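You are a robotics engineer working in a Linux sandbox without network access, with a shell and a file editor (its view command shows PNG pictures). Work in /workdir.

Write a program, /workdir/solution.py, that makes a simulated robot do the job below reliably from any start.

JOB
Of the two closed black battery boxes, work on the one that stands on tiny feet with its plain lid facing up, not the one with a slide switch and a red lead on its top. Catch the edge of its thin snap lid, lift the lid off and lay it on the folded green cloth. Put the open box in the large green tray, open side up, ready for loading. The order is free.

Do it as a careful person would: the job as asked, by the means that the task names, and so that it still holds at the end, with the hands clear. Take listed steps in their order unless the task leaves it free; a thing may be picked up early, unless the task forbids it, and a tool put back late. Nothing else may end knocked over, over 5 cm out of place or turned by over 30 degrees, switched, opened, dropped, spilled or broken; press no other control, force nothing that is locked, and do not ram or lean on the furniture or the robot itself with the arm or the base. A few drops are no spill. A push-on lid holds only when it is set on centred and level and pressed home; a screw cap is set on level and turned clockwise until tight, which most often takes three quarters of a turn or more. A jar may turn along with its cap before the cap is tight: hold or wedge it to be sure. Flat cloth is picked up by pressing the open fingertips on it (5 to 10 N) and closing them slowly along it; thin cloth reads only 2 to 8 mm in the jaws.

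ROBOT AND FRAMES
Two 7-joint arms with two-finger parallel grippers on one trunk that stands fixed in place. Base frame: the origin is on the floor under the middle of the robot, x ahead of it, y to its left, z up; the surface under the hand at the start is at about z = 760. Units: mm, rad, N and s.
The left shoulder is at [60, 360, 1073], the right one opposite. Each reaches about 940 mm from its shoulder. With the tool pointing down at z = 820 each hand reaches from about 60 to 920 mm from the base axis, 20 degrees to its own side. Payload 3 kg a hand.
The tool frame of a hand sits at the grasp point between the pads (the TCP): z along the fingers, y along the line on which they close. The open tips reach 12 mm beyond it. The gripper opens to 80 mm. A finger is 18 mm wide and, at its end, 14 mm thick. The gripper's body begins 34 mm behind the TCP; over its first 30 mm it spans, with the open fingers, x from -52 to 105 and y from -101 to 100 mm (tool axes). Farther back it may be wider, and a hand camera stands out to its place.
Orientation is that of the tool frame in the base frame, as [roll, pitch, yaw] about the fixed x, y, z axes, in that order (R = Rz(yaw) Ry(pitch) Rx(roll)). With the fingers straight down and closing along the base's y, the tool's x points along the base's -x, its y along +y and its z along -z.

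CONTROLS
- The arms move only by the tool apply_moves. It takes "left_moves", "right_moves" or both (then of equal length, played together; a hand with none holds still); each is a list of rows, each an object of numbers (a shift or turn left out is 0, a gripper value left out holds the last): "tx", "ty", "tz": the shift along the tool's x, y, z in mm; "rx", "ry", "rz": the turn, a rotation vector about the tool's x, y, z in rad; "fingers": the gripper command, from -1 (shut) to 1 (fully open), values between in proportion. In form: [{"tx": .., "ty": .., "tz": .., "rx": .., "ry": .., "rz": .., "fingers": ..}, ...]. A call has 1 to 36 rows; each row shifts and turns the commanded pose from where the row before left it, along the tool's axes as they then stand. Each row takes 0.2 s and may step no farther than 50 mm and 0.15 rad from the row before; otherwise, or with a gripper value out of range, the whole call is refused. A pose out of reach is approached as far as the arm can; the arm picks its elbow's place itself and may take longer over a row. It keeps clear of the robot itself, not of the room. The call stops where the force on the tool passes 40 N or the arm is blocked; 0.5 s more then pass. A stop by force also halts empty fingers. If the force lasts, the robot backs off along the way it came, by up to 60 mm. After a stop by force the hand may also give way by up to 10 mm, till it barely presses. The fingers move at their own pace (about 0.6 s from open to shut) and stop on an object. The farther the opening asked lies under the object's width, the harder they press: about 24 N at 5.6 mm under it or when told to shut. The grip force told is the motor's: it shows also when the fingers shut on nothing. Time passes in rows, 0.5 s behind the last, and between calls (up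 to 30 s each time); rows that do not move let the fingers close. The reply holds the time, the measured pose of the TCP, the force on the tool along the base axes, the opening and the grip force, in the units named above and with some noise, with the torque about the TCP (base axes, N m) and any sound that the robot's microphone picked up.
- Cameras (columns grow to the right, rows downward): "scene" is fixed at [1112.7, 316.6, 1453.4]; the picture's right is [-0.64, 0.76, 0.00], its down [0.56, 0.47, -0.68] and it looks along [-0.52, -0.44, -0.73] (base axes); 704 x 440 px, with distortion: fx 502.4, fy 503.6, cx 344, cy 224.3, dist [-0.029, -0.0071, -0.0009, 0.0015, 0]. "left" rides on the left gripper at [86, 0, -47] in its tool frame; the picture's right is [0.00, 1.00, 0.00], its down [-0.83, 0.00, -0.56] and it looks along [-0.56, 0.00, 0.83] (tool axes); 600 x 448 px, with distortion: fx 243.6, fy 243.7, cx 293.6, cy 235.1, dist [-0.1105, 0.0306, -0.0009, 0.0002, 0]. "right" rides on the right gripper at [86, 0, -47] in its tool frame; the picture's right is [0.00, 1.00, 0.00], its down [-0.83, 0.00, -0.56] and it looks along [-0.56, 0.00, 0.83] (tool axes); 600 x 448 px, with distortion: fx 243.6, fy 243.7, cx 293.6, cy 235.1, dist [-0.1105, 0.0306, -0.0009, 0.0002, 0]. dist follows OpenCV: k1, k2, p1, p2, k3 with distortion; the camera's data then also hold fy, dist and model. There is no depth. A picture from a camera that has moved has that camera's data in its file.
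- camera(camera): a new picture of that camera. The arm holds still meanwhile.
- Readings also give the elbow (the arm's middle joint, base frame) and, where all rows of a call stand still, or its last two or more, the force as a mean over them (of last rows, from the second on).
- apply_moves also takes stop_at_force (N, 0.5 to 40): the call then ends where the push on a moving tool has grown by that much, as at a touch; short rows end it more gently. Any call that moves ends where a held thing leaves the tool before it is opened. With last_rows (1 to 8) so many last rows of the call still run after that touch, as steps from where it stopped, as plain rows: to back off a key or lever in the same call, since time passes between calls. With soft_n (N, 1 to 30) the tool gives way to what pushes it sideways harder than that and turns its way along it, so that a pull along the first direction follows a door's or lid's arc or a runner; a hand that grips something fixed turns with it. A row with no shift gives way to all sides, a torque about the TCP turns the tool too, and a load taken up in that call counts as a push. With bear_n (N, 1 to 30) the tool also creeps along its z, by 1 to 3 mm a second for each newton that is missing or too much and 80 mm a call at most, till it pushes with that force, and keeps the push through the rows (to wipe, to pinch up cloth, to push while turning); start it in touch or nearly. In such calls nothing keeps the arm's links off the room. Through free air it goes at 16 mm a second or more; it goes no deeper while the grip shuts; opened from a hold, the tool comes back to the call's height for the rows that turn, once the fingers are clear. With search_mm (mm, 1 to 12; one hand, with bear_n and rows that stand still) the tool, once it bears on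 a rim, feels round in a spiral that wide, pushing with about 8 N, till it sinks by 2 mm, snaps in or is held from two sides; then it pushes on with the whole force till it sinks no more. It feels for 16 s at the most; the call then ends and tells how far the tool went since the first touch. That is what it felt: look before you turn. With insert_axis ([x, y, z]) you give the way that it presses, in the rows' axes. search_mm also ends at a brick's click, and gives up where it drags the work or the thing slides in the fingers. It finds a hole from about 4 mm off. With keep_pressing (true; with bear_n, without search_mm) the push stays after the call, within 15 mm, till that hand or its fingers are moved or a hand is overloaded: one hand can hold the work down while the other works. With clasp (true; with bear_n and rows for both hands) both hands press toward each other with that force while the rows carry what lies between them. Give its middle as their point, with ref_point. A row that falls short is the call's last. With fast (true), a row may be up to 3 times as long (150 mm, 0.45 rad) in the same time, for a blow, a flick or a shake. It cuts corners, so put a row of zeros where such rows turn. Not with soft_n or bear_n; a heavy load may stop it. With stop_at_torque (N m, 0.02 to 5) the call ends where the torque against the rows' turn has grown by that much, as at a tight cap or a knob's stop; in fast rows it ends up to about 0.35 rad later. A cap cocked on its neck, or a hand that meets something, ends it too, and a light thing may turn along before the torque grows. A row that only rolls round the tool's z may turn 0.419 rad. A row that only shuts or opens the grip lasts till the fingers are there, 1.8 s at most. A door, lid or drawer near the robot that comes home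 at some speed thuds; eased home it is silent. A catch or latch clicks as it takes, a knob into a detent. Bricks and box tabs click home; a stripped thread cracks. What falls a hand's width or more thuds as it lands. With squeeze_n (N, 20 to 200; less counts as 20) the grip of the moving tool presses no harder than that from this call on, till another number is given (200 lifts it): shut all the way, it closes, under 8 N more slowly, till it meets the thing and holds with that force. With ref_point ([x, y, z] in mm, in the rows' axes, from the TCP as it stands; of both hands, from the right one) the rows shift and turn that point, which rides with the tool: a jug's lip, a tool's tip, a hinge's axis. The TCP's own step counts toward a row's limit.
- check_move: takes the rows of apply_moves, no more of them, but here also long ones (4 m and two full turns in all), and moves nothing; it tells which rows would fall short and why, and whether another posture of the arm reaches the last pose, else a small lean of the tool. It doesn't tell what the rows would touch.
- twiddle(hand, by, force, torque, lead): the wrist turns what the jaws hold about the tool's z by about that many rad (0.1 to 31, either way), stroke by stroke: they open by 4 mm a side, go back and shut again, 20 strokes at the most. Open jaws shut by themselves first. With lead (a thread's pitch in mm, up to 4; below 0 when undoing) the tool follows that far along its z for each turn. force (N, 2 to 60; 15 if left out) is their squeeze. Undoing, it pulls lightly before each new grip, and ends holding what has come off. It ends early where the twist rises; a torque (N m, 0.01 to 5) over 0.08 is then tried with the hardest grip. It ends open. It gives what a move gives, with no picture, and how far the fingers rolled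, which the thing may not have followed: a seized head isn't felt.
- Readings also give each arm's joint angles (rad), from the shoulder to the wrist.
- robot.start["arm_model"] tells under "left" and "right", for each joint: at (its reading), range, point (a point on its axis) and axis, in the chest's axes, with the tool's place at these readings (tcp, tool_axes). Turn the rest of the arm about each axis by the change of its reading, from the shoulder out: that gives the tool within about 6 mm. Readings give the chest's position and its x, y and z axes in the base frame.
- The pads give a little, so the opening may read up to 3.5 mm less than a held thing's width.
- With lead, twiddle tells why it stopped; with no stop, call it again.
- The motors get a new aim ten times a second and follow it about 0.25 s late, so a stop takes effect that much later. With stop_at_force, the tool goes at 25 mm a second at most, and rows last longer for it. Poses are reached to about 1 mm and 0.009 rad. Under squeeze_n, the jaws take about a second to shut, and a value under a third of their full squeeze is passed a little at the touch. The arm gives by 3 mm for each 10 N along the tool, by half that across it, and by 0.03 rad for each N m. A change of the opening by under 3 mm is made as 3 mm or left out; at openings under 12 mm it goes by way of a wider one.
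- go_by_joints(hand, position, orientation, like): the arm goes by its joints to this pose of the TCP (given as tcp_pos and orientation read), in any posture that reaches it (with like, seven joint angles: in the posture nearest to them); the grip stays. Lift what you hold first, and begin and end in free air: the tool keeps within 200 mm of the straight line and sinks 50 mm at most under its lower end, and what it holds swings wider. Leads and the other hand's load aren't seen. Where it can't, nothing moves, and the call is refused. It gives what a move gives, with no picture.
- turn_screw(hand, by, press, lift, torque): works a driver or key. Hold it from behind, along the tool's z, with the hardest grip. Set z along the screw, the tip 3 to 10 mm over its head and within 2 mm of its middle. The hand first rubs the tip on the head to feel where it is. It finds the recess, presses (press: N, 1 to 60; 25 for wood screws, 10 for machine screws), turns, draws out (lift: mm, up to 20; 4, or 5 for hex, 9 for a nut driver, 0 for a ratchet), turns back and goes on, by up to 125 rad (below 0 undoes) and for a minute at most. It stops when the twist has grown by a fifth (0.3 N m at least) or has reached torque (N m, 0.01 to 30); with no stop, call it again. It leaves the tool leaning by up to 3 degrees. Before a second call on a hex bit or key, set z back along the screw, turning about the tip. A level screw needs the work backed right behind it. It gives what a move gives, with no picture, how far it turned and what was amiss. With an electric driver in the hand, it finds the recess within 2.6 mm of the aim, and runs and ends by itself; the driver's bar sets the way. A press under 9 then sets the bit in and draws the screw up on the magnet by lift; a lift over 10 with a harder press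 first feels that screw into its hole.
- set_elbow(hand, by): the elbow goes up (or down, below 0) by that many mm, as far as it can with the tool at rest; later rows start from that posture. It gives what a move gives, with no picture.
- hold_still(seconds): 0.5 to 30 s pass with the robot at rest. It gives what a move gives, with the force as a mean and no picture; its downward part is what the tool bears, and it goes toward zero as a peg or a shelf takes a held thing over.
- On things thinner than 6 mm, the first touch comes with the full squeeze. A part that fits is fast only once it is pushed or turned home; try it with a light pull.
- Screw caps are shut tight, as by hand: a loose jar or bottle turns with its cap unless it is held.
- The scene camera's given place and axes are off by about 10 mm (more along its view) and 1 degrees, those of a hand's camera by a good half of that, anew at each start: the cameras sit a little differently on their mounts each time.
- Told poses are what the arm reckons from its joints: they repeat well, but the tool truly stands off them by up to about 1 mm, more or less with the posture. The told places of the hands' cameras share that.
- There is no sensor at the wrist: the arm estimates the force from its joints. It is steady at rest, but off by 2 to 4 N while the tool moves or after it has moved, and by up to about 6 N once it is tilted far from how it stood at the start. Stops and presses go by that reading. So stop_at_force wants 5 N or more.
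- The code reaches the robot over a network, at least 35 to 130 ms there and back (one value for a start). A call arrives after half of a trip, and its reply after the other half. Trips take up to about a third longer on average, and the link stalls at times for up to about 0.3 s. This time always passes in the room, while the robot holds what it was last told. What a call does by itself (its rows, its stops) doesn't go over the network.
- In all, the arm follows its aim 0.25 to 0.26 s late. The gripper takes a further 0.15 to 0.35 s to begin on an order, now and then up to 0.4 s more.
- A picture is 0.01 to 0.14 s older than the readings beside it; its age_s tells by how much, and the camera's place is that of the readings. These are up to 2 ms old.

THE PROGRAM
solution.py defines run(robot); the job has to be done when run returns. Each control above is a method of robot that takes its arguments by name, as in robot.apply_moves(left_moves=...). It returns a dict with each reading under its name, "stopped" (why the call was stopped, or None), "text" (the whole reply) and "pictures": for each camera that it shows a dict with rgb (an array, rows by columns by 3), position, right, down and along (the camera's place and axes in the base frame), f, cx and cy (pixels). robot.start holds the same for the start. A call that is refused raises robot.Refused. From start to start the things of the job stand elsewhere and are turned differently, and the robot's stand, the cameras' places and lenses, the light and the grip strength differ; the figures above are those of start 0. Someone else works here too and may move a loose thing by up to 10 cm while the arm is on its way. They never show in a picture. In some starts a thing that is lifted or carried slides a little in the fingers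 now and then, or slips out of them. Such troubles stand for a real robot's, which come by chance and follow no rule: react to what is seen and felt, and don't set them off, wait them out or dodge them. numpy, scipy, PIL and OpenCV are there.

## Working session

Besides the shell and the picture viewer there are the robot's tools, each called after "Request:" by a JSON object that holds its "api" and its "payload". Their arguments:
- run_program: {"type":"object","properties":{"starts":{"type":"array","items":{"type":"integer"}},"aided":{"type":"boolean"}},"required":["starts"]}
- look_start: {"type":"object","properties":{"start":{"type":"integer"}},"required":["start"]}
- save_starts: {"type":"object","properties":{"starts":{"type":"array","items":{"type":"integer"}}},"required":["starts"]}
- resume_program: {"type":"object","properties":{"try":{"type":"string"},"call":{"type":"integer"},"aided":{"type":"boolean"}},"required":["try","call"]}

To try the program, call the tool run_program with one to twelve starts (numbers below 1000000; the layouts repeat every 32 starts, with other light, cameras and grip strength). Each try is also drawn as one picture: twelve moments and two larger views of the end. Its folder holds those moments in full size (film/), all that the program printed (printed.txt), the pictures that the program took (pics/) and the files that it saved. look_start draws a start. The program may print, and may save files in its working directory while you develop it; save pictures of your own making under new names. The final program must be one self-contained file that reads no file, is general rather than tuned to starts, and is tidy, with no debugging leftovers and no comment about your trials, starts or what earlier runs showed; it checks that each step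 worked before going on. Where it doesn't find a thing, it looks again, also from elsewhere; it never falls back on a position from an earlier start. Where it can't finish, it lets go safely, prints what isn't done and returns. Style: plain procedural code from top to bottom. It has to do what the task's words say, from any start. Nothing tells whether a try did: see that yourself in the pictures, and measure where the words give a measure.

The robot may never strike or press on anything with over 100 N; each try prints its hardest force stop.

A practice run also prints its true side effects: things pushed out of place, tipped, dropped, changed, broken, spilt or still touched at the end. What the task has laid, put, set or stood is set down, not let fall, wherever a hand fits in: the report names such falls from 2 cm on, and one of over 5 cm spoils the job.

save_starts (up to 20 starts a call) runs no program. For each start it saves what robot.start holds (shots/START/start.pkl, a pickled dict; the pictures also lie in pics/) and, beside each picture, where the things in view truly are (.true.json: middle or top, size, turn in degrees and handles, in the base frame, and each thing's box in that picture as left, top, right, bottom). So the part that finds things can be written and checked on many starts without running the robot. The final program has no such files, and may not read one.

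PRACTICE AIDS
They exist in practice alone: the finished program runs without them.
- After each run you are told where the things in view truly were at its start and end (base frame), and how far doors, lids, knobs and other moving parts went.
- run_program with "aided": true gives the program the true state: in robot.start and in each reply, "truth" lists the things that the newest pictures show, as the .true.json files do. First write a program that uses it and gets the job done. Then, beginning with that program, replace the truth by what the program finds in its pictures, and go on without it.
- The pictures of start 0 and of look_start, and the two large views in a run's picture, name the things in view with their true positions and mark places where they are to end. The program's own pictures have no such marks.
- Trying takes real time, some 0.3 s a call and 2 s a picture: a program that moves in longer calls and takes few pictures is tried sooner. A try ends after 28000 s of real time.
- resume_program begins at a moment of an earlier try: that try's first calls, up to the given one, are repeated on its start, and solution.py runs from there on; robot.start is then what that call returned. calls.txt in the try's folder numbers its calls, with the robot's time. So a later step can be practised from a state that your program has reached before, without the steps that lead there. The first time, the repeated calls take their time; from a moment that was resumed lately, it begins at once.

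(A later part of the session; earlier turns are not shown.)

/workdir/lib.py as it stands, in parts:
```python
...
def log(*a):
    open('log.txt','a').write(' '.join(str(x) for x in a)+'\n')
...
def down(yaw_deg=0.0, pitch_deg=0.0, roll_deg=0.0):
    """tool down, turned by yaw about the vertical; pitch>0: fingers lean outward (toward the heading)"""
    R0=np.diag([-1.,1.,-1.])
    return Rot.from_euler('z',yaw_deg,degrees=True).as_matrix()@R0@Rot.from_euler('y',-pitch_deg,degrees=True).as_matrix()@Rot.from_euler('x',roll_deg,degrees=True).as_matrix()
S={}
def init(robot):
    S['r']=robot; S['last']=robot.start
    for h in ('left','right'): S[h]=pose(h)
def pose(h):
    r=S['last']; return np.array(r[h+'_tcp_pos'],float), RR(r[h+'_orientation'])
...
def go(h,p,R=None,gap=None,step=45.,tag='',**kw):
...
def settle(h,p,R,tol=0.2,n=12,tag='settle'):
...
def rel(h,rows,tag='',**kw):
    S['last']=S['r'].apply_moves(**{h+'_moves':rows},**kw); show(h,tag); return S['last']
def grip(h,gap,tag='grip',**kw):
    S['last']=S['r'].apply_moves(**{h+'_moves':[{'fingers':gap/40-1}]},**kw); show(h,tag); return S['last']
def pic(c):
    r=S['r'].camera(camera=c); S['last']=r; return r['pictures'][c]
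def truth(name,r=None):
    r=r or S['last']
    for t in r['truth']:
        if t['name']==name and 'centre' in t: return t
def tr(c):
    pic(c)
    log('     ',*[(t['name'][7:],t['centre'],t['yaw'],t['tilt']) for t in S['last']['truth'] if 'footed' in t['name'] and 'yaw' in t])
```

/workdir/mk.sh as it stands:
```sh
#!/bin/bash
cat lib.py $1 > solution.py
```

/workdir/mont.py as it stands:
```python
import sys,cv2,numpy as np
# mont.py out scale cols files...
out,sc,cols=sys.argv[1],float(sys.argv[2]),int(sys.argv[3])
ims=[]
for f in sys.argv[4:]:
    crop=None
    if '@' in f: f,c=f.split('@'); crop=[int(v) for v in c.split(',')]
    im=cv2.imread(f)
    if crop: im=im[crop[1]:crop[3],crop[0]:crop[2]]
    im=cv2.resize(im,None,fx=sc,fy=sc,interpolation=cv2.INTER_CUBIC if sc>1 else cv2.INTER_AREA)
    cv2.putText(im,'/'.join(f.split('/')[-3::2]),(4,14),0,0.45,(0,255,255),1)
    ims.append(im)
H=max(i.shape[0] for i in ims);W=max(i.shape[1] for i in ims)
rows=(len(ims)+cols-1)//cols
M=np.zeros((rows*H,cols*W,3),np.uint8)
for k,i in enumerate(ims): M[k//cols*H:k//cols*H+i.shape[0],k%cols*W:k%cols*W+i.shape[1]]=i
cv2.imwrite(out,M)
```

View /workdir/pics/a.png

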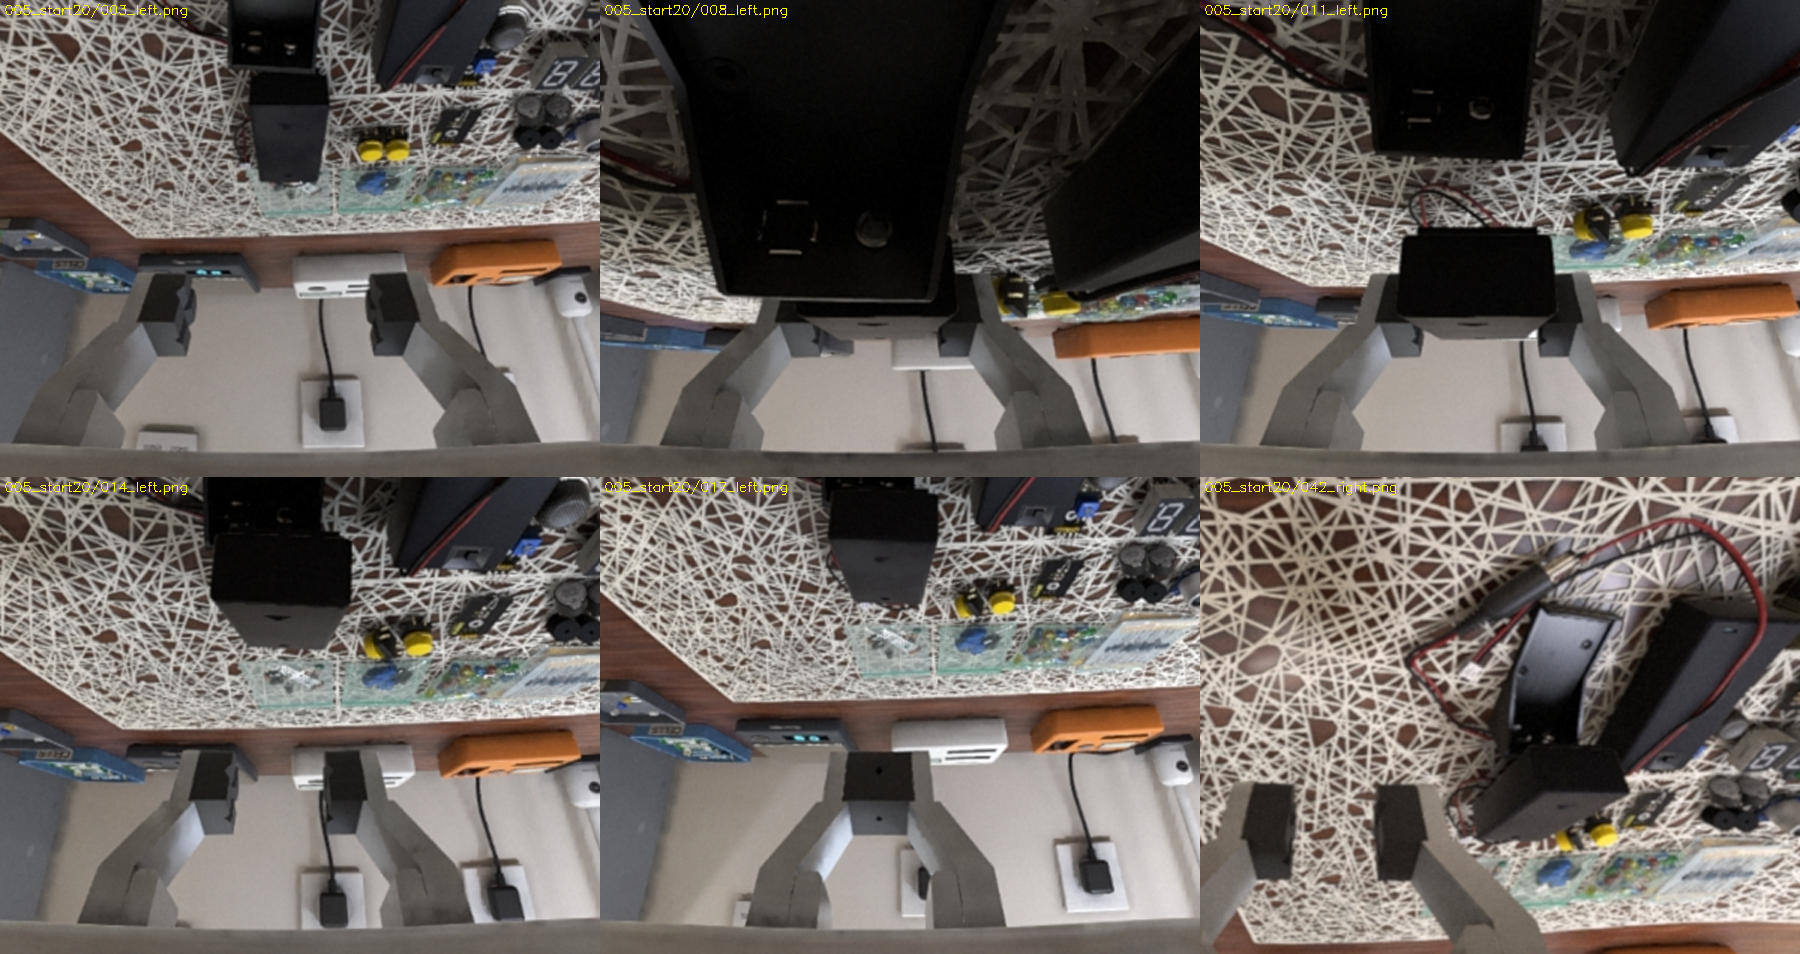

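```bash
cd /workdir
cat >> lib.py <<'E'
FLIP=np.diag([-1.,-1.,1.])
def turn_over(h,p,R):
    """go to R by turning positively about tool z"""
    p0,R0=S[h]
    Rm=R0@Rot.from_euler('z',np.pi/2).as_matrix()
    go(h,(p0+np.array(p))/2,Rm,tag=None); go(h,p,R)
E
cat > e3.py <<'E'

def run(robot):
    init(robot)
    b=np.array(truth('footed battery box')['centre'])
    go('right',[520,-400,1000],down(0))
    h='left'
    R=down(-4,25)@FLIP
    turn_over(h,[600,150,950],down(-4,0)@FLIP)
    go(h,b+[-50,0,90],down(-4,34)@FLIP,gap=42)
    tr(h)
    b=np.array(truth('footed battery box')['centre'])
    go(h,b+[-10,0.7,40],R)
    tr(h)
    go(h,b+[-10,0.7,11],R,step=8,stop_at_force=8)
    grip(h,0)
    tr(h)
    r=go(h,b+[-10,0.7,11+45],R,step=10); tr(h)
    if r['stopped']: return
    pic('right')
    tc=np.array(truth('kit tray')['centre'])
    R=down(-35,25)@FLIP
    r=go(h,[b[0]-60,b[1]-100,b[2]+56],down(-15,25)@FLIP,step=20); tr(h);pic('right')
    if r['stopped']: return
    r=go(h,[tc[0],tc[1],b[2]+56],R,step=20); tr(h); pic('scene'); pic('right')
    if r['stopped']: return
    go(h,[tc[0],tc[1],b[2]+5],R,step=2,stop_at_force=5); tr(h)
    grip(h,45); tr(h)
    go(h,[tc[0]-30,tc[1]+20,b[2]+80],R,step=20); tr(h)
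    b=np.array(truth('footed battery box')['centre']); yaw=truth('footed battery box')['yaw']+90
    go(h,[550,250,950],down(0)@FLIP)
    h='right'
    R=down(yaw)
    go(h,[b[0],b[1],860],R,gap=20); tr(h)
    go(h,[b[0],b[1],805],R); tr(h)
E
./mk.sh e3.py
```

```text
(no output)
```

Request:
{"api": "run_program", "payload": {"starts": [20,4], "aided": true}}

```text
start 20: the program crashed; ended at 16 s after 13 calls; force stops 0; side effects: box a is still touched; box a/cap is still touched; picture: runs/006_start20/film.png
truly, at the start (base frame, mm): footed battery box middle [864.0, 73.0, 770.0], turned -94.0 degrees; folded cleaning cloth middle [638.0, -422.0, 770.0], turned -83.0 degrees; kit tray top [699.0, -209.0, 762.0], turned -171.0 degrees; red jumper pin middle [702.0, 227.0, 763.0], turned 162.0 degrees; purple nine volt battery middle [747.0, 166.0, 769.0], turned -89.0 degrees; alkaline battery middle [748.0, 189.0, 768.0], turned 3.0 degrees; alkaline battery middle [748.0, 203.0, 768.0], turned 3.0 degrees; red battery lead middle [765.0, 102.0, 771.0]; red jumper wire middle [715.0, 262.0, 762.0]; kit tray middle [699.0, -209.0, 774.0], turned -171.0 degrees; black battery lead middle [767.0, 104.0, 770.0]; red jumper wire middle [729.0, 264.0, 762.0]; barrel plug middle [750.0, 53.0, 766.0], turned 123.0 degrees; flat battery box lid middle [789.0, 127.0, 762.0], turned 86.0 degrees; flat battery box middle [789.0, 127.0, 771.0], turned 86.0 degrees; black jumper wire middle [720.0, 303.0, 762.0]
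truly, at the end (base frame, mm): footed battery box middle [864.0, 73.0, 816.0], turned -94.0 degrees; folded cleaning cloth middle [638.0, -422.0, 770.0], turned -83.0 degrees; kit tray top [699.0, -209.0, 762.0], turned -171.0 degrees; footed battery box lid middle [864.0, 73.0, 826.0], turned -94.0 degrees; red battery lead middle [897.0, 71.0, 791.0]; black battery lead middle [899.0, 70.0, 790.0]; yellow button cap middle [881.0, 114.0, 773.0], slid to -0.0 (shut 0.0, open 0.0); push button middle [881.0, 114.0, 764.0], turned -5.0 degrees; yellow button cap middle [881.0, 128.0, 773.0], slid to -0.0 (shut 0.0, open 0.0); footed box plug middle [906.0, 43.0, 765.0], turned -110.0 degrees; push button middle [881.0, 128.0, 764.0], turned -4.0 degrees; nine volt holder middle [784.0, 75.0, 771.0], turned -99.0 degrees; red holder lead middle [795.0, 45.0, 764.0]; flat battery box middle [789.0, 127.0, 771.0], turned 86.0 degrees; black holder lead middle [794.0, 44.0, 764.0]; table mat middle [850.0, 150.0, 761.0], turned -90.0 degrees
truly, parts that move: yellow button cap slides from 0 (shut) to 0 (open) mm: -0 at the start, -0 to -0 on the way, -0 at the end; flat battery box switch slides from -3 (shut) to 0 (open) mm: -0 at the start, -0 to -0 on the way, -0 at the end
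Traceback (most recent call last):
  File "solution.py", line 88, in run
    tc=np.array(truth('kit tray')['centre'])
                ~~~~~~~~~~~~~~~~~^^^^^^^^^^
TypeError: 'NoneType' object is not subscriptable

start 4: the program crashed; ended at 16 s after 13 calls; force stops 0; side effects: box a is still touched; box a/cap is still touched; picture: runs/006_start4/film.png
truly, at the start (base frame, mm): footed battery box middle [764.0, 123.0, 770.0], turned -94.0 degrees; folded cleaning cloth middle [551.0, -387.0, 770.0], turned -177.0 degrees; kit tray top [551.0, -156.0, 762.0], turned 173.0 degrees; kit tray middle [551.0, -156.0, 774.0], turned 173.0 degrees; purple nine volt battery middle [647.0, 216.0, 769.0], turned -89.0 degrees; red battery lead middle [665.0, 152.0, 771.0]; black battery lead middle [667.0, 154.0, 770.0]; alkaline battery middle [648.0, 239.0, 768.0], turned 3.0 degrees; alkaline battery middle [648.0, 253.0, 768.0], turned 3.0 degrees; flat battery box middle [689.0, 178.0, 771.0], turned 86.0 degrees; barrel plug middle [650.0, 103.0, 766.0], turned 123.0 degrees; flat battery box lid middle [689.0, 178.0, 762.0], turned 86.0 degrees; nine volt holder middle [684.0, 125.0, 771.0], turned -99.0 degrees; red jumper pin middle [602.0, 277.0, 763.0], turned 162.0 degrees; gas sensor middle [720.0, 203.0, 769.0], turned -92.0 degrees; flat box plug middle [679.0, 94.0, 763.0], turned -121.0 degrees
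truly, at the end (base frame, mm): footed battery box middle [764.0, 123.0, 815.0], turned -94.0 degrees; folded cleaning cloth middle [551.0, -387.0, 770.0], turned -177.0 degrees; kit tray top [551.0, -156.0, 762.0], turned 173.0 degrees; footed battery box lid middle [764.0, 123.0, 825.0], turned -94.0 degrees; red battery lead middle [797.0, 121.0, 791.0]; black battery lead middle [799.0, 120.0, 790.0]; yellow button cap middle [781.0, 165.0, 773.0], slid to -0.0 (shut 0.0, open 0.0); push button middle [781.0, 165.0, 764.0], turned -5.0 degrees; yellow button cap middle [781.0, 178.0, 773.0], slid to -0.0 (shut 0.0, open 0.0); footed box plug middle [806.0, 93.0, 764.0], turned -110.0 degrees; push button middle [781.0, 178.0, 764.0], turned -4.0 degrees; nine volt holder middle [684.0, 125.0, 771.0], turned -99.0 degrees; red holder lead middle [695.0, 95.0, 764.0]; black holder lead middle [694.0, 94.0, 764.0]; flat battery box middle [689.0, 178.0, 771.0], turned 86.0 degrees; table mat middle [750.0, 200.0, 761.0], turned -90.0 degrees
truly, parts that move: propeller turns from 0 (shut) to 360 (open) degrees: 0 at the start, 0 to 0 on the way, 0 at the end; yellow button cap slides from 0 (shut) to 0 (open) mm: -0 at the start, -0 to -0 on the way, -0 at the end
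Traceback (most recent call last):
  File "solution.py", line 88, in run
    tc=np.array(truth('kit tray')['centre'])
                ~~~~~~~~~~~~~~~~~^^^^^^^^^^
TypeError: 'NoneType' object is not subscriptable
```

```bash
cd /workdir; for d in $(ls -d runs/* | tail -2); do echo $d; sed 's/battery //g' $d/log.txt; ls $d/pics | grep png | tr '\n' ' '; done
```

```text
runs/006_start20
 r 1.4 [520.0, -400.4, 1000.0] [3.14, 0.0, -3.142] F [0.7, 0.1, -0.8] gap 80.0 0.1 
 l 7.2 [600.2, 149.8, 948.6] [-3.138, -0.003, -0.07] F [0.4, -1.7, 0.5] gap 80.0 0.1 
 l 9.2 [814.1, 72.6, 859.4] [-3.14, -0.592, -0.072] F [0.0, -1.6, -1.6] gap 42.0 0.1 
      ('box', [864.0, 73.0, 770.0], -94.0, 0) ('box lid', [864.0, 73.0, 779.0], -94.0, 0)
 l 10.4 [854.7, 74.3, 809.1] [3.14, -0.436, -0.07] F [0.1, -1.7, 0.0] gap 42.0 0.0 
      ('box', [864.0, 73.0, 770.0], -94.0, 0) ('box lid', [864.0, 73.0, 779.0], -94.0, 0) ('box plug', [903.0, 44.0, 763.0], -92.0, 88)
 l 12.2 [854.5, 73.6, 780.2] [3.14, -0.438, -0.07] F [-0.4, -1.0, -0.5] gap 42.0 0.1 
grip l 13.8 [854.5, 73.9, 779.7] [3.14, -0.438, -0.07] F [-0.6, -0.9, -0.4] gap 32.5 35.9 
      ('box', [864.0, 74.0, 770.0], -94.0, 0) ('box lid', [864.0, 74.0, 780.0], -94.0, 0) ('box plug', [903.0, 44.0, 763.0], -92.0, 89)
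 l 15.4 [854.3, 73.4, 825.3] [3.14, -0.438, -0.07] F [-0.9, -0.5, -1.0] gap 32.5 36.3 
      ('box', [864.0, 73.0, 816.0], -94.0, 0) ('box lid', [864.0, 73.0, 826.0], -94.0, 0) ('box plug', [906.0, 43.0, 764.0], -110.0, 91)
000_left.png 000_right.png 000_scene.png 006_left.png 008_left.png 012_left.png 014_left.png 015_right.png runs/006_start4
 r 1.6 [519.6, -400.7, 1000.3] [3.138, 0.002, -3.14] F [0.2, 0.7, 0.8] gap 80.0 0.0 
 l 7.5 [600.6, 150.0, 950.4] [-3.138, -0.002, -0.077] F [0.3, 0.6, 0.0] gap 80.0 0.0 
 l 9.1 [714.5, 123.2, 861.1] [3.14, -0.592, -0.071] F [2.7, 0.1, -0.6] gap 42.0 0.0 
      ('box', [764.0, 123.0, 770.0], -94.0, 0) ('box lid', [764.0, 123.0, 779.0], -94.0, 0)
 l 10.2 [753.5, 123.5, 810.7] [3.136, -0.436, -0.07] F [2.6, -0.8, -0.5] gap 42.0 0.0 
      ('box', [764.0, 123.0, 770.0], -94.0, 0) ('box lid', [764.0, 123.0, 779.0], -94.0, 0) ('box plug', [803.0, 94.0, 763.0], -92.0, 88)
 l 12.0 [754.1, 123.4, 781.2] [-3.14, -0.434, -0.073] F [3.3, -0.5, -1.5] gap 42.0 0.0 
grip l 13.7 [754.1, 123.4, 781.3] [-3.14, -0.434, -0.073] F [3.3, -0.2, -1.4] gap 32.5 40.7 
      ('box', [764.0, 123.0, 770.0], -94.0, 0) ('box lid', [764.0, 123.0, 780.0], -94.0, 0) ('box plug', [803.0, 94.0, 763.0], -92.0, 89)
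 l 15.5 [754.3, 123.3, 826.6] [-3.14, -0.434, -0.072] F [2.7, -0.2, -2.8] gap 32.5 41.1 
      ('box', [764.0, 123.0, 815.0], -94.0, 0) ('box lid', [764.0, 123.0, 825.0], -94.0, 0) ('box plug', [806.0, 93.0, 764.0], -110.0, 91)
000_left.png 000_right.png 000_scene.png 006_left.png 008_left.png 012_left.png 014_left.png 015_right.png 
```

```bash
cd /workdir; python3 - <<'E'
s=open('lib.py').read()
s=s.replace("if t['name']==name and 'centre' in t: return t","if t['name']==name and 'yaw' in t: return dict(t,centre=t.get('centre',t.get('top')))")
open('lib.py','w').write(s)
E
./mk.sh e3.py; cat > logs.sh <<'E'
#!/bin/bash
n=$(ls runs | tail -1 | cut -c1-3)
for d in runs/${n}_*; do echo $d; sed 's/battery //g' $d/log.txt | tail -${1:-100}; [ -n "$2" ] && ls $d/pics | grep png | tr '\n' ' '; echo; done
E
chmod +x logs.sh
```

```text
(no output)
```

Request:
{"api": "run_program", "payload": {"starts": [20], "aided": true}}

```text
start 20: the program ran to its end; ended at 36 s after 31 calls; force stops 0; side effects: none; picture: runs/007_start20/film.png
truly, at the start (base frame, mm): footed battery box middle [864.0, 73.0, 770.0], turned -94.0 degrees; folded cleaning cloth middle [638.0, -422.0, 770.0], turned -83.0 degrees; kit tray top [699.0, -209.0, 762.0], turned -171.0 degrees; red jumper pin middle [702.0, 227.0, 763.0], turned 162.0 degrees; purple nine volt battery middle [747.0, 166.0, 769.0], turned -89.0 degrees; alkaline battery middle [748.0, 189.0, 768.0], turned 3.0 degrees; alkaline battery middle [748.0, 203.0, 768.0], turned 3.0 degrees; red battery lead middle [765.0, 102.0, 771.0]; red jumper wire middle [715.0, 262.0, 762.0]; kit tray middle [699.0, -209.0, 774.0], turned -171.0 degrees; black battery lead middle [767.0, 104.0,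 770.0]; red jumper wire middle [729.0, 264.0, 762.0]; barrel plug middle [750.0, 53.0, 766.0], turned 123.0 degrees; flat battery box lid middle [789.0, 127.0, 762.0], turned 86.0 degrees; flat battery box middle [789.0, 127.0, 771.0], turned 86.0 degrees; black jumper wire middle [720.0, 303.0, 762.0]
truly, at the end (base frame, mm): footed battery box middle [708.0, -214.0, 771.0], turned -127.0 degrees; folded cleaning cloth middle [638.0, -422.0, 770.0], turned -83.0 degrees; kit tray top [699.0, -210.0, 762.0], turned -171.0 degrees; footed battery box lid middle [708.0, -214.0, 781.0], turned -126.0 degrees; kit tray middle [699.0, -210.0, 774.0], turned -171.0 degrees; red battery lead middle [781.0, -231.0, 777.0]; black battery lead middle [784.0, -231.0, 777.0]; red button cap middle [873.0, -323.0, 773.0], slid to -0.0 (shut 0.0, open 0.0); push button middle [873.0, -323.0, 765.0], turned -78.0 degrees; worn grey nine volt battery middle [921.0, -180.0, 768.0], turned -76.0 degrees; green button cap middle [881.0, -343.0, 773.0], slid to -0.0 (shut 0.0, open 0.0); push button middle [881.0, -343.0, 765.0], turned -40.0 degrees; blue button cap middle [903.0, -328.0, 773.0], slid to -0.0 (shut 0.0, open 0.0); push button middle [903.0, -328.0, 765.0], turned -115.0 degrees; buttons tray middle [890.0, -350.0, 767.0], turned -90.0 degrees; white button cap middle [898.0, -375.0, 773.0], slid to -0.0 (shut 0.0, open 0.0)
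truly, parts that move: yellow button cap slides from 0 (shut) to 0 (open) mm: -0 at the start, -0 to -0 on the way, -0 at the end; flat battery box switch slides from -3 (shut) to 0 (open) mm: -0 at the start, -0 to -0 on the way, -0 at the end; red button cap slides from 0 (shut) to 0 (open) mm: -0 at the start, -0 to -0 on the way, -0 at the end; green button cap slides from 0 (shut) to 0 (open) mm: -0 at the start, -0 to -0 on the way, -0 at the end; blue button cap slides from 0 (shut) to 0 (open) mm: -0 at the start, -0 to -0 on the way, -0 at the end; white button cap slides from 0 (shut) to 0 (open) mm: -0 at the start, -0 to -0 on the way, -0 at the end; propeller turns from 0 (shut) to 360 (open) degrees: 0 at the start, 0 to 0 on the way, 0 at the end
```

```bash
cd /workdir; ./logs.sh 18 p
```

```text
runs/007_start20
      ('box', [864.0, 74.0, 770.0], -94.0, 0) ('box lid', [864.0, 74.0, 780.0], -94.0, 0) ('box plug', [903.0, 44.0, 763.0], -92.0, 89)
 l 15.4 [854.3, 73.4, 825.3] [3.14, -0.438, -0.07] F [-0.9, -0.5, -1.0] gap 32.5 36.3 
      ('box', [864.0, 73.0, 816.0], -94.0, 0) ('box lid', [864.0, 73.0, 826.0], -94.0, 0) ('box plug', [906.0, 43.0, 764.0], -110.0, 91)
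 l 17.5 [804.5, -26.4, 825.3] [-3.14, -0.442, -0.26] F [1.7, -1.8, -0.8] gap 32.5 36.1 
      ('box', [814.0, -29.0, 815.0], -105.0, 0) ('box lid', [814.0, -29.0, 825.0], -105.0, 0) ('box plug', [835.0, -68.0, 765.0], -146.0, 91)
 l 20.4 [699.4, -209.1, 825.0] [-3.138, -0.438, -0.611] F [-0.1, 0.1, 1.1] gap 32.5 36.3  heard: pop
      ('box', [707.0, -213.0, 812.0], -125.0, 5) ('box lid', [708.0, -214.0, 825.0], -125.0, 0)
 l 25.7 [700.2, -209.7, 785.4] [-3.141, -0.447, -0.609] F [-0.5, -0.1, 0.3] gap 32.5 36.0 stopped in row 23 (left hand): the force on the tool changed by as much as was asked; the commanded pose now lies on the row's line, as far along as t
      ('box', [707.0, -214.0, 773.0], -125.0, 4) ('box lid', [708.0, -215.0, 785.0], -125.0, 0)
grip l 26.9 [699.8, -209.1, 785.0] [-3.136, -0.44, -0.611] F [-0.4, -1.2, 1.5] gap 44.5 0.0 
      ('box', [708.0, -214.0, 771.0], -127.0, 0) ('box lid', [708.0, -214.0, 781.0], -126.0, 0)
 l 28.5 [669.0, -188.6, 850.1] [-3.136, -0.44, -0.609] F [1.0, -1.1, -0.4] gap 44.5 0.1 
      ('box', [708.0, -214.0, 771.0], -127.0, 0) ('box lid', [708.0, -214.0, 781.0], -126.0, 0)
 l 31.5 [549.3, 250.8, 949.5] [3.14, -0.005, -0.004] F [1.3, 0.1, -1.1] gap 44.5 0.0 
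 r 34.2 [707.6, -215.6, 860.7] [3.142, -0.002, 2.494] F [-0.1, -0.2, -0.9] gap 20.2 0.0 
      ('box', [708.0, -214.0, 771.0], -127.0, 0) ('box lid', [708.0, -214.0, 781.0], -126.0, 0)
 r 35.9 [707.4, -214.5, 805.0] [3.142, -0.002, 2.494] F [-0.6, 0.4, -0.3] gap 20.2 0.1 
      ('box', [708.0, -214.0, 771.0], -127.0, 0) ('box lid', [708.0, -214.0, 781.0], -126.0, 0)
000_left.png 000_right.png 000_scene.png 006_left.png 008_left.png 012_left.png 014_left.png 015_right.png 017_left.png 018_right.png 021_left.png 022_scene.png 023_right.png 026_left.png 028_left.png 030_left.png 034_right.png 036_right.png 
```

```bash
cd /workdir; python3 mont.py pics/a.png 1.0 3 runs/007_start20/pics/{006,014,017,021}_left.png runs/007_start20/pics/{023,034}_right.png
```

```text
(no output)
```

View /workdir/pics/a.png

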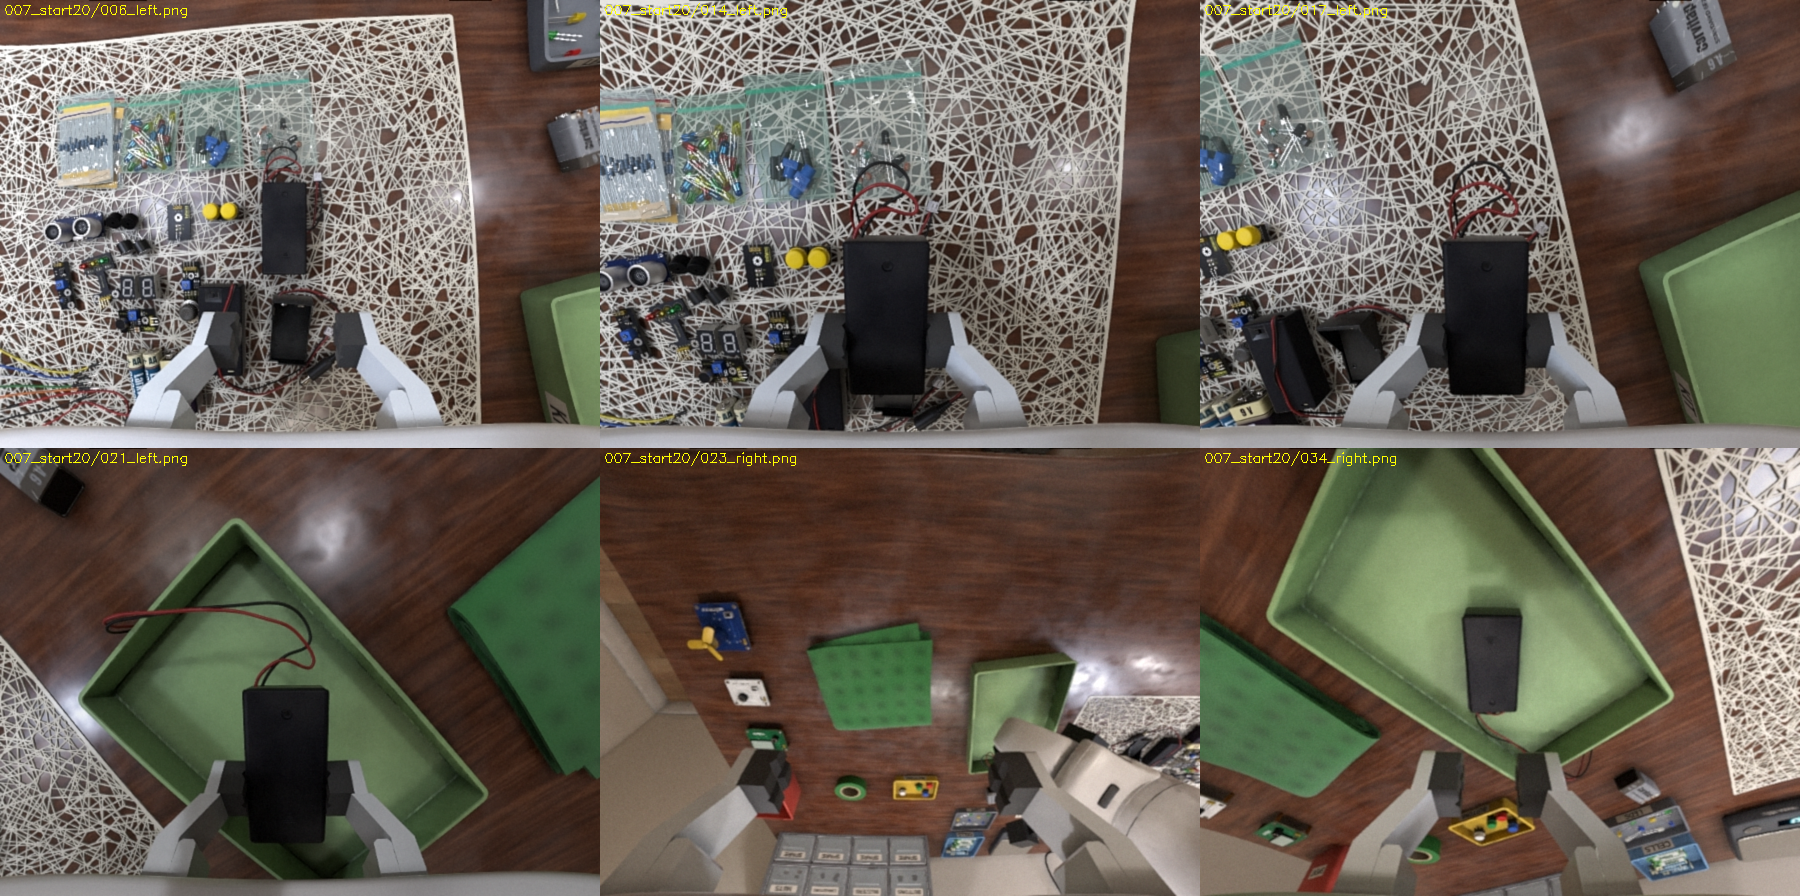

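```bash
cd /workdir
cat > e4.py <<'E'

def leads(c):
    pic(c)
    log('   ',[(t['name'],t['centre'],t.get('corners')) for t in S['last']['truth'] if 'footed box plug' in t['name'] or ('red battery lead' in t['name'])])
def run(robot):
    init(robot)
    b=np.array(truth('footed battery box')['centre'])
    tc=np.array(truth('kit tray')['centre']); tc[2]=762
    go('right',[b[0]-50,-250,880],down(90,25))
    h='left'
    R=down(-4,25)@FLIP
    turn_over(h,[600,150,950],down(-4,0)@FLIP)
    go(h,b+[-50,0,90],down(-4,34)@FLIP,gap=42)
    go(h,b+[-10,0.7,40],R)
    go(h,b+[-10,0.7,11],R,step=8,stop_at_force=8)
    grip(h,0)
    for z in (40,60,80,100,120,140):
        r=go(h,b+[-10,0.7,11+z],R,step=10); leads(h); pic('right')
    go('right',[520,-450,1000],down(0))
    R=down(-35,25)@FLIP
    r=go(h,[tc[0]-20,tc[1]+10,b[2]+11+140],R,step=20); tr(h); pic('right')
    go(h,[tc[0]-20,tc[1]+10,b[2]+30],R,step=10); tr(h)
    go(h,[tc[0]-20,tc[1]+10,b[2]+5],R,step=2,stop_at_force=5); tr(h)
    grip(h,45); tr(h)
    go(h,[tc[0]-50,tc[1]+30,b[2]+80],R,step=20); tr(h)
    b=np.array(truth('footed battery box')['centre']); yaw=truth('footed battery box')['yaw']+90
    go(h,[550,250,950],down(0)@FLIP)
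    h='right'
    R=down(yaw)
    go(h,[b[0],b[1],860],R,gap=20); tr(h)
    go(h,[b[0],b[1],800],R); tr(h)
E
./mk.sh e4.py
```

```text
(no output)
```

Request:
{"api": "run_program", "payload": {"starts": [4], "aided": true}}

```text
start 4: the program ran to its end; ended at 45 s after 42 calls; force stops 0; side effects: none; picture: runs/008_start4/film.png
truly, at the start (base frame, mm): footed battery box middle [764.0, 123.0, 770.0], turned -94.0 degrees; folded cleaning cloth middle [551.0, -387.0, 770.0], turned -177.0 degrees; kit tray top [551.0, -156.0, 762.0], turned 173.0 degrees; kit tray middle [551.0, -156.0, 774.0], turned 173.0 degrees; purple nine volt battery middle [647.0, 216.0, 769.0], turned -89.0 degrees; red battery lead middle [665.0, 152.0, 771.0]; black battery lead middle [667.0, 154.0, 770.0]; alkaline battery middle [648.0, 239.0, 768.0], turned 3.0 degrees; alkaline battery middle [648.0, 253.0, 768.0], turned 3.0 degrees; flat battery box middle [689.0, 178.0, 771.0], turned 86.0 degrees; barrel plug middle [650.0, 103.0, 766.0], turned 123.0 degrees; flat battery box lid middle [689.0, 178.0, 762.0], turned 86.0 degrees; nine volt holder middle [684.0, 125.0, 771.0], turned -99.0 degrees; red jumper pin middle [602.0, 277.0, 763.0], turned 162.0 degrees; gas sensor middle [720.0, 203.0, 769.0], turned -92.0 degrees; flat box plug middle [679.0, 94.0, 763.0], turned -121.0 degrees
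truly, at the end (base frame, mm): footed battery box middle [539.0, -151.0, 772.0], turned -125.0 degrees; folded cleaning cloth middle [551.0, -387.0, 770.0], turned -177.0 degrees; kit tray top [551.0, -156.0, 762.0], turned 173.0 degrees; footed battery box lid middle [539.0, -151.0, 782.0], turned -125.0 degrees; kit tray middle [551.0, -156.0, 774.0], turned 173.0 degrees; red battery lead middle [568.0, -161.0, 766.0]; black battery lead middle [569.0, -164.0, 765.0]; footed box plug middle [551.0, -181.0, 764.0], turned -156.0 degrees; alkaline battery middle [648.0, 253.0, 768.0], turned 3.0 degrees; alkaline battery middle [648.0, 239.0, 768.0], turned 3.0 degrees; purple nine volt battery middle [647.0, 216.0, 769.0], turned -89.0 degrees; red battery lead middle [665.0, 152.0, 771.0]; black battery lead middle [667.0, 154.0, 770.0]; microphone board middle [697.0, 251.0, 766.0], turned -90.0 degrees; flat battery box middle [689.0, 178.0, 771.0], turned 86.0 degrees; gas sensor middle [720.0, 203.0, 769.0], turned -92.0 degrees
truly, parts that move: red button cap slides from 0 (shut) to 0 (open) mm: -0 at the start, -0 to -0 on the way, -0 at the end; green button cap slides from 0 (shut) to 0 (open) mm: -0 at the start, -0 to -0 on the way, -0 at the end; blue button cap slides from 0 (shut) to 0 (open) mm: -0 at the start, -0 to -0 on the way, -0 at the end; white button cap slides from 0 (shut) to 0 (open) mm: -0 at the start, -0 to -0 on the way, -0 at the end; yellow button cap slides from 0 (shut) to 0 (open) mm: -0 at the start, -0 to -0 on the way, -0 at the end; propeller turns from 0 (shut) to 360 (open) degrees: 0 at the start, 0 to 0 on the way, 0 at the end
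```

```bash
cd /workdir; ./logs.sh 32 p | cut -c1-260
```

```text
runs/008_start4
 l 10.6 [714.0, 123.1, 861.2] [-3.138, -0.594, -0.07] F [2.7, 1.5, -1.6] gap 42.0 0.0 
 l 11.5 [754.2, 124.1, 811.7] [3.141, -0.435, -0.066] F [2.9, 0.1, -2.5] gap 42.0 0.0 
 l 13.3 [754.2, 123.3, 781.4] [3.142, -0.438, -0.068] F [1.7, 0.4, -0.7] gap 42.0 0.0 
grip l 15.0 [754.3, 123.5, 781.3] [3.142, -0.438, -0.068] F [1.5, 0.8, -0.4] gap 32.5 41.0 
 l 16.4 [754.0, 124.0, 821.2] [-3.142, -0.436, -0.068] F [3.7, -1.1, -1.7] gap 32.5 40.5 
    [('red lead', [795.0, 121.0, 787.0], [[818.0, 128.0, 807.0], [790.0, 136.0, 783.0], [767.0, 112.0, 762.0], [802.0, 95.0, 764.0]]), ('footed box plug', [805.0, 93.0, 764.0], None)]
 l 17.5 [753.9, 123.4, 841.7] [3.141, -0.438, -0.068] F [2.1, 1.8, -2.7] gap 32.5 40.3 
    [('red lead', [800.0, 124.0, 800.0], [[819.0, 124.0, 828.0], [800.0, 139.0, 801.0], [777.0, 127.0, 766.0], [805.0, 95.0, 766.0]]), ('footed box plug', [807.0, 92.0, 765.0], None)]
 l 18.7 [753.8, 123.7, 861.3] [-3.141, -0.436, -0.067] F [4.8, 0.1, -1.8] gap 32.5 41.4 
    [('red lead', [804.0, 127.0, 815.0], [[818.0, 116.0, 849.0], [812.0, 138.0, 827.0], [790.0, 137.0, 776.0], [806.0, 99.0, 767.0]]), ('footed box plug', [807.0, 96.0, 765.0], None)]
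 l 19.9 [753.7, 123.6, 881.7] [-3.141, -0.436, -0.068] F [3.6, 0.0, -2.6] gap 32.5 40.9 
    [('red lead', [807.0, 130.0, 832.0], [[815.0, 112.0, 869.0], [816.0, 136.0, 850.0], [797.0, 147.0, 794.0], [802.0, 109.0, 773.0]]), ('footed box plug', [802.0, 107.0, 771.0], None)]
 l 21.1 [753.6, 123.7, 901.4] [-3.141, -0.436, -0.068] F [3.5, -0.6, -2.1] gap 32.5 41.4 
    [('red lead', [807.0, 130.0, 852.0], [[815.0, 112.0, 889.0], [815.0, 137.0, 865.0], [799.0, 147.0, 814.0], [800.0, 111.0, 791.0]]), ('footed box plug', [800.0, 109.0, 789.0], None)]
 l 22.3 [753.2, 124.2, 921.7] [3.14, -0.438, -0.066] F [2.7, -0.4, -3.6] gap 32.5 41.2 
    [('red lead', [807.0, 131.0, 872.0], [[815.0, 113.0, 909.0], [815.0, 138.0, 886.0], [799.0, 148.0, 834.0], [800.0, 112.0, 810.0]]), ('footed box plug', [800.0, 110.0, 808.0], None)]
 r 25.5 [520.1, -449.8, 999.9] [-3.14, 0.003, 3.138] F [1.1, 0.3, -1.0] gap 80.0 0.0 
 l 29.7 [530.1, -146.5, 921.8] [3.141, -0.44, -0.609] F [3.2, 1.1, 0.0] gap 32.5 40.9  heard: pop
      ('box', [538.0, -152.0, 910.0], -125.0, 0) ('box lid', [538.0, -152.0, 920.0], -125.0, 0) ('box plug', [552.0, -197.0, 817.0], 127.0, 75)
 l 33.0 [530.3, -146.5, 801.3] [3.14, -0.44, -0.609] F [2.0, 1.6, -0.2] gap 32.5 40.5 
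      ('box', [539.0, -152.0, 790.0], -125.0, 0) ('box lid', [539.0, -152.0, 800.0], -125.0, 0) ('box plug', [554.0, -181.0, 764.0], -153.0, 90)
 l 36.3 [530.5, -147.2, 783.2] [3.138, -0.443, -0.608] F [3.2, 0.1, 0.9] gap 32.5 41.2 stopped in row 13 (left hand): the force on the tool changed by as much as was asked; the commanded pose now lies on the row's line, as far along as t heard: snap
      ('box', [539.0, -153.0, 772.0], -125.0, 1) ('box lid', [539.0, -153.0, 782.0], -125.0, 1) ('box plug', [551.0, -182.0, 764.0], -156.0, 91)
grip l 37.7 [530.1, -146.2, 783.1] [-3.14, -0.436, -0.609] F [3.8, -0.5, -0.5] gap 44.5 0.0 
      ('box', [539.0, -151.0, 772.0], -125.0, 4) ('box lid', [539.0, -151.0, 782.0], -125.0, 4) ('box plug', [551.0, -181.0, 764.0], -156.0, 90)
 l 39.2 [500.9, -124.8, 849.0] [-3.14, -0.438, -0.609] F [2.6, 0.5, -1.9] gap 44.5 0.0 
      ('box', [539.0, -151.0, 772.0], -125.0, 4) ('box lid', [539.0, -151.0, 782.0], -125.0, 4) ('box plug', [551.0, -181.0, 764.0], -156.0, 90)
 l 41.7 [549.4, 250.7, 950.3] [3.138, -0.002, 0.0] F [-0.2, 0.3, -1.4] gap 44.5 0.1 
 r 43.9 [539.4, -150.8, 859.7] [-3.138, 0.007, 2.526] F [-0.1, -0.2, 0.3] gap 20.5 0.1 
      ('box', [539.0, -151.0, 772.0], -125.0, 4) ('box lid', [539.0, -151.0, 782.0], -125.0, 4) ('box plug', [551.0, -181.0, 764.0], -156.0, 90)
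 r 45.0 [539.2, -150.8, 800.2] [3.142, 0.007, 2.529] F [0.8, 0.2, 0.4] gap 20.5 0.0 
      ('box', [539.0, -151.0, 772.0], -125.0, 4) ('box lid', [539.0, -151.0, 782.0], -125.0, 4) ('box plug', [551.0, -181.0, 764.0], -156.0, 90)
000_left.png 000_right.png 000_scene.png 011_left.png 012_right.png 015_left.png 016_right.png 018_left.png 019_right.png 021_left.png 022_right.png 024_left.png 025_right.png 028_left.png 029_right.png 033_left.png 034_right.png 036_left.png 039_left.png 041_
```

```bash
cd /workdir
cat > e5.py <<'E'

def heard(r): return ' '.join(l for l in r['text'].split('\n') if 'heard' in l)
def run(robot):
    global show
    init(robot)
    show0=show
    show=lambda *a:None
    h='left'
    b=np.array(truth('footed battery box')['centre']); yaw=-4
    go(h,[b[0]-5,b[1],830],down(-4),gap=20)
    for sq,depth in [(200,1.0),(200,1.5),(200,2.0),(200,2.5),(200,3.0),(200,4.0),(200,6.0),(200,0.6),(20,1.0),(20,1.5),(20,2.0),(20,2.5),(20,3.0),(20,4)]:
        pic(h); t=truth('footed battery box'); b=np.array(t['centre']); R=down(t['yaw']+90)
        go(h,[b[0]-3,b[1],798],R,gap=15)
        r=go(h,[b[0]-3,b[1],788],R,step=0.5,stop_at_force=5)
        r=rel(h,[{}]*8,bear_n=14); hs=heard(r); z14=r[h+'_tcp_pos'][2]
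        r=rel(h,[{}]*8,bear_n=4); z0=r[h+'_tcp_pos'][2]; f=r[h+'_force'][2]
        S[h]=(pose(h)[0],R)
        go(h,[b[0]-3,b[1],798],R)
        grip(h,42)
        settle(h,[b[0]-3,b[1],z0-depth],R,tol=0.15)
        p,Q=pose(h); roll=(Q[2,1])*33
        r=grip(h,0,squeeze_n=sq); s1=heard(r); g=r[h+'_finger_gap']; z1=r[h+'_tcp_pos'][2]; f1=r[h+'_force']
        c=S[h][0]
        r=go(h,c+[0,0,10],step=2); s2=heard(r)
        pic(h); tb=truth('footed battery box'); tl=truth('footed battery box lid')
        r=go(h,c,step=2); s3=heard(r)
        r=grip(h,42); s4=heard(r)
        go(h,c+[0,0,15])
        log(f'sq {sq} d {depth}: press[{hs}] z14 {z14} z0 {z0} f {f} got {z0-p[2]:.1f},{z0-z1:.1f} roll {roll:.2f} gap {g} {f1} [{s1}][{s2}][{s3}][{s4}] box',tb['centre'],tb['tilt'],'lid',tl['centre'],tl['tilt'])
E
./mk.sh e5.py
```

```text
(no output)
```

Request:
{"api": "run_program", "payload": {"starts": [22], "aided": true}}

```text
start 22: the program ran to its end; ended at 343 s after 290 calls; force stops 0; side effects: none; picture: runs/009_start22/film.png
truly, at the start (base frame, mm): footed battery box middle [764.0, 173.0, 770.0], turned -94.0 degrees; folded cleaning cloth middle [541.0, -343.0, 770.0], turned 157.0 degrees; kit tray top [590.0, -65.0, 762.0], turned 3.0 degrees; kit tray middle [590.0, -65.0, 774.0], turned 3.0 degrees; purple nine volt battery middle [647.0, 266.0, 769.0], turned -89.0 degrees; alkaline battery middle [648.0, 289.0, 768.0], turned 3.0 degrees; alkaline battery middle [648.0, 303.0, 768.0], turned 3.0 degrees; red jumper wire middle [615.0, 362.0, 762.0]; red battery lead middle [665.0, 202.0, 771.0]; red button cap middle [773.0, -223.0, 773.0], slid to -0.0 (shut 0.0, open 0.0); black battery lead middle [667.0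, 204.0, 770.0]; barrel plug middle [650.0, 153.0, 766.0], turned 123.0 degrees; red jumper wire middle [629.0, 364.0, 762.0]; green button cap middle [781.0, -243.0, 773.0], slid to -0.0 (shut 0.0, open 0.0); push button middle [781.0, -243.0, 765.0], turned -40.0 degrees; black jumper wire middle [620.0, 403.0, 762.0]
truly, at the end (base frame, mm): footed battery box middle [775.0, 160.0, 770.0], turned -91.0 degrees; folded cleaning cloth middle [541.0, -343.0, 770.0], turned 157.0 degrees; kit tray top [590.0, -65.0, 762.0], turned 3.0 degrees; footed battery box lid middle [775.0, 160.0, 779.0], turned -91.0 degrees; red battery lead middle [803.0, 159.0, 766.0]; black battery lead middle [807.0, 158.0, 765.0]; footed box plug middle [813.0, 139.0, 764.0], turned -86.0 degrees; yellow button cap middle [782.0, 214.0, 773.0], slid to -0.0 (shut 0.0, open 0.0); push button middle [782.0, 214.0, 764.0], turned -5.0 degrees; yellow button cap middle [782.0, 228.0, 773.0], slid to -0.0 (shut 0.0, open 0.0); push button middle [782.0, 228.0, 764.0], turned -4.0 degrees; red holder lead middle [697.0, 145.0, 764.0]; black holder lead middle [696.0, 144.0, 764.0]; nine volt holder middle [685.0, 175.0, 771.0], turned -99.0 degrees; flat battery box switch middle [720.0, 231.0, 777.0], slid to -0.0 (shut -3.0, open 0.0); sensor bag middle [856.0, 169.0, 764.0], turned -88.0 degrees
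truly, parts that move: red button cap slides from 0 (shut) to 0 (open) mm: -0 at the start, -0 to -0 on the way, -0 at the end; green button cap slides from 0 (shut) to 0 (open) mm: -0 at the start, -0 to -0 on the way, -0 at the end; yellow button cap slides from 0 (shut) to 0 (open) mm: -0 at the start, -0 to -0 on the way, -0 at the end; flat battery box switch slides from -3 (shut) to 0 (open) mm: -0 at the start, -0 to -0 on the way, -0 at the end
```

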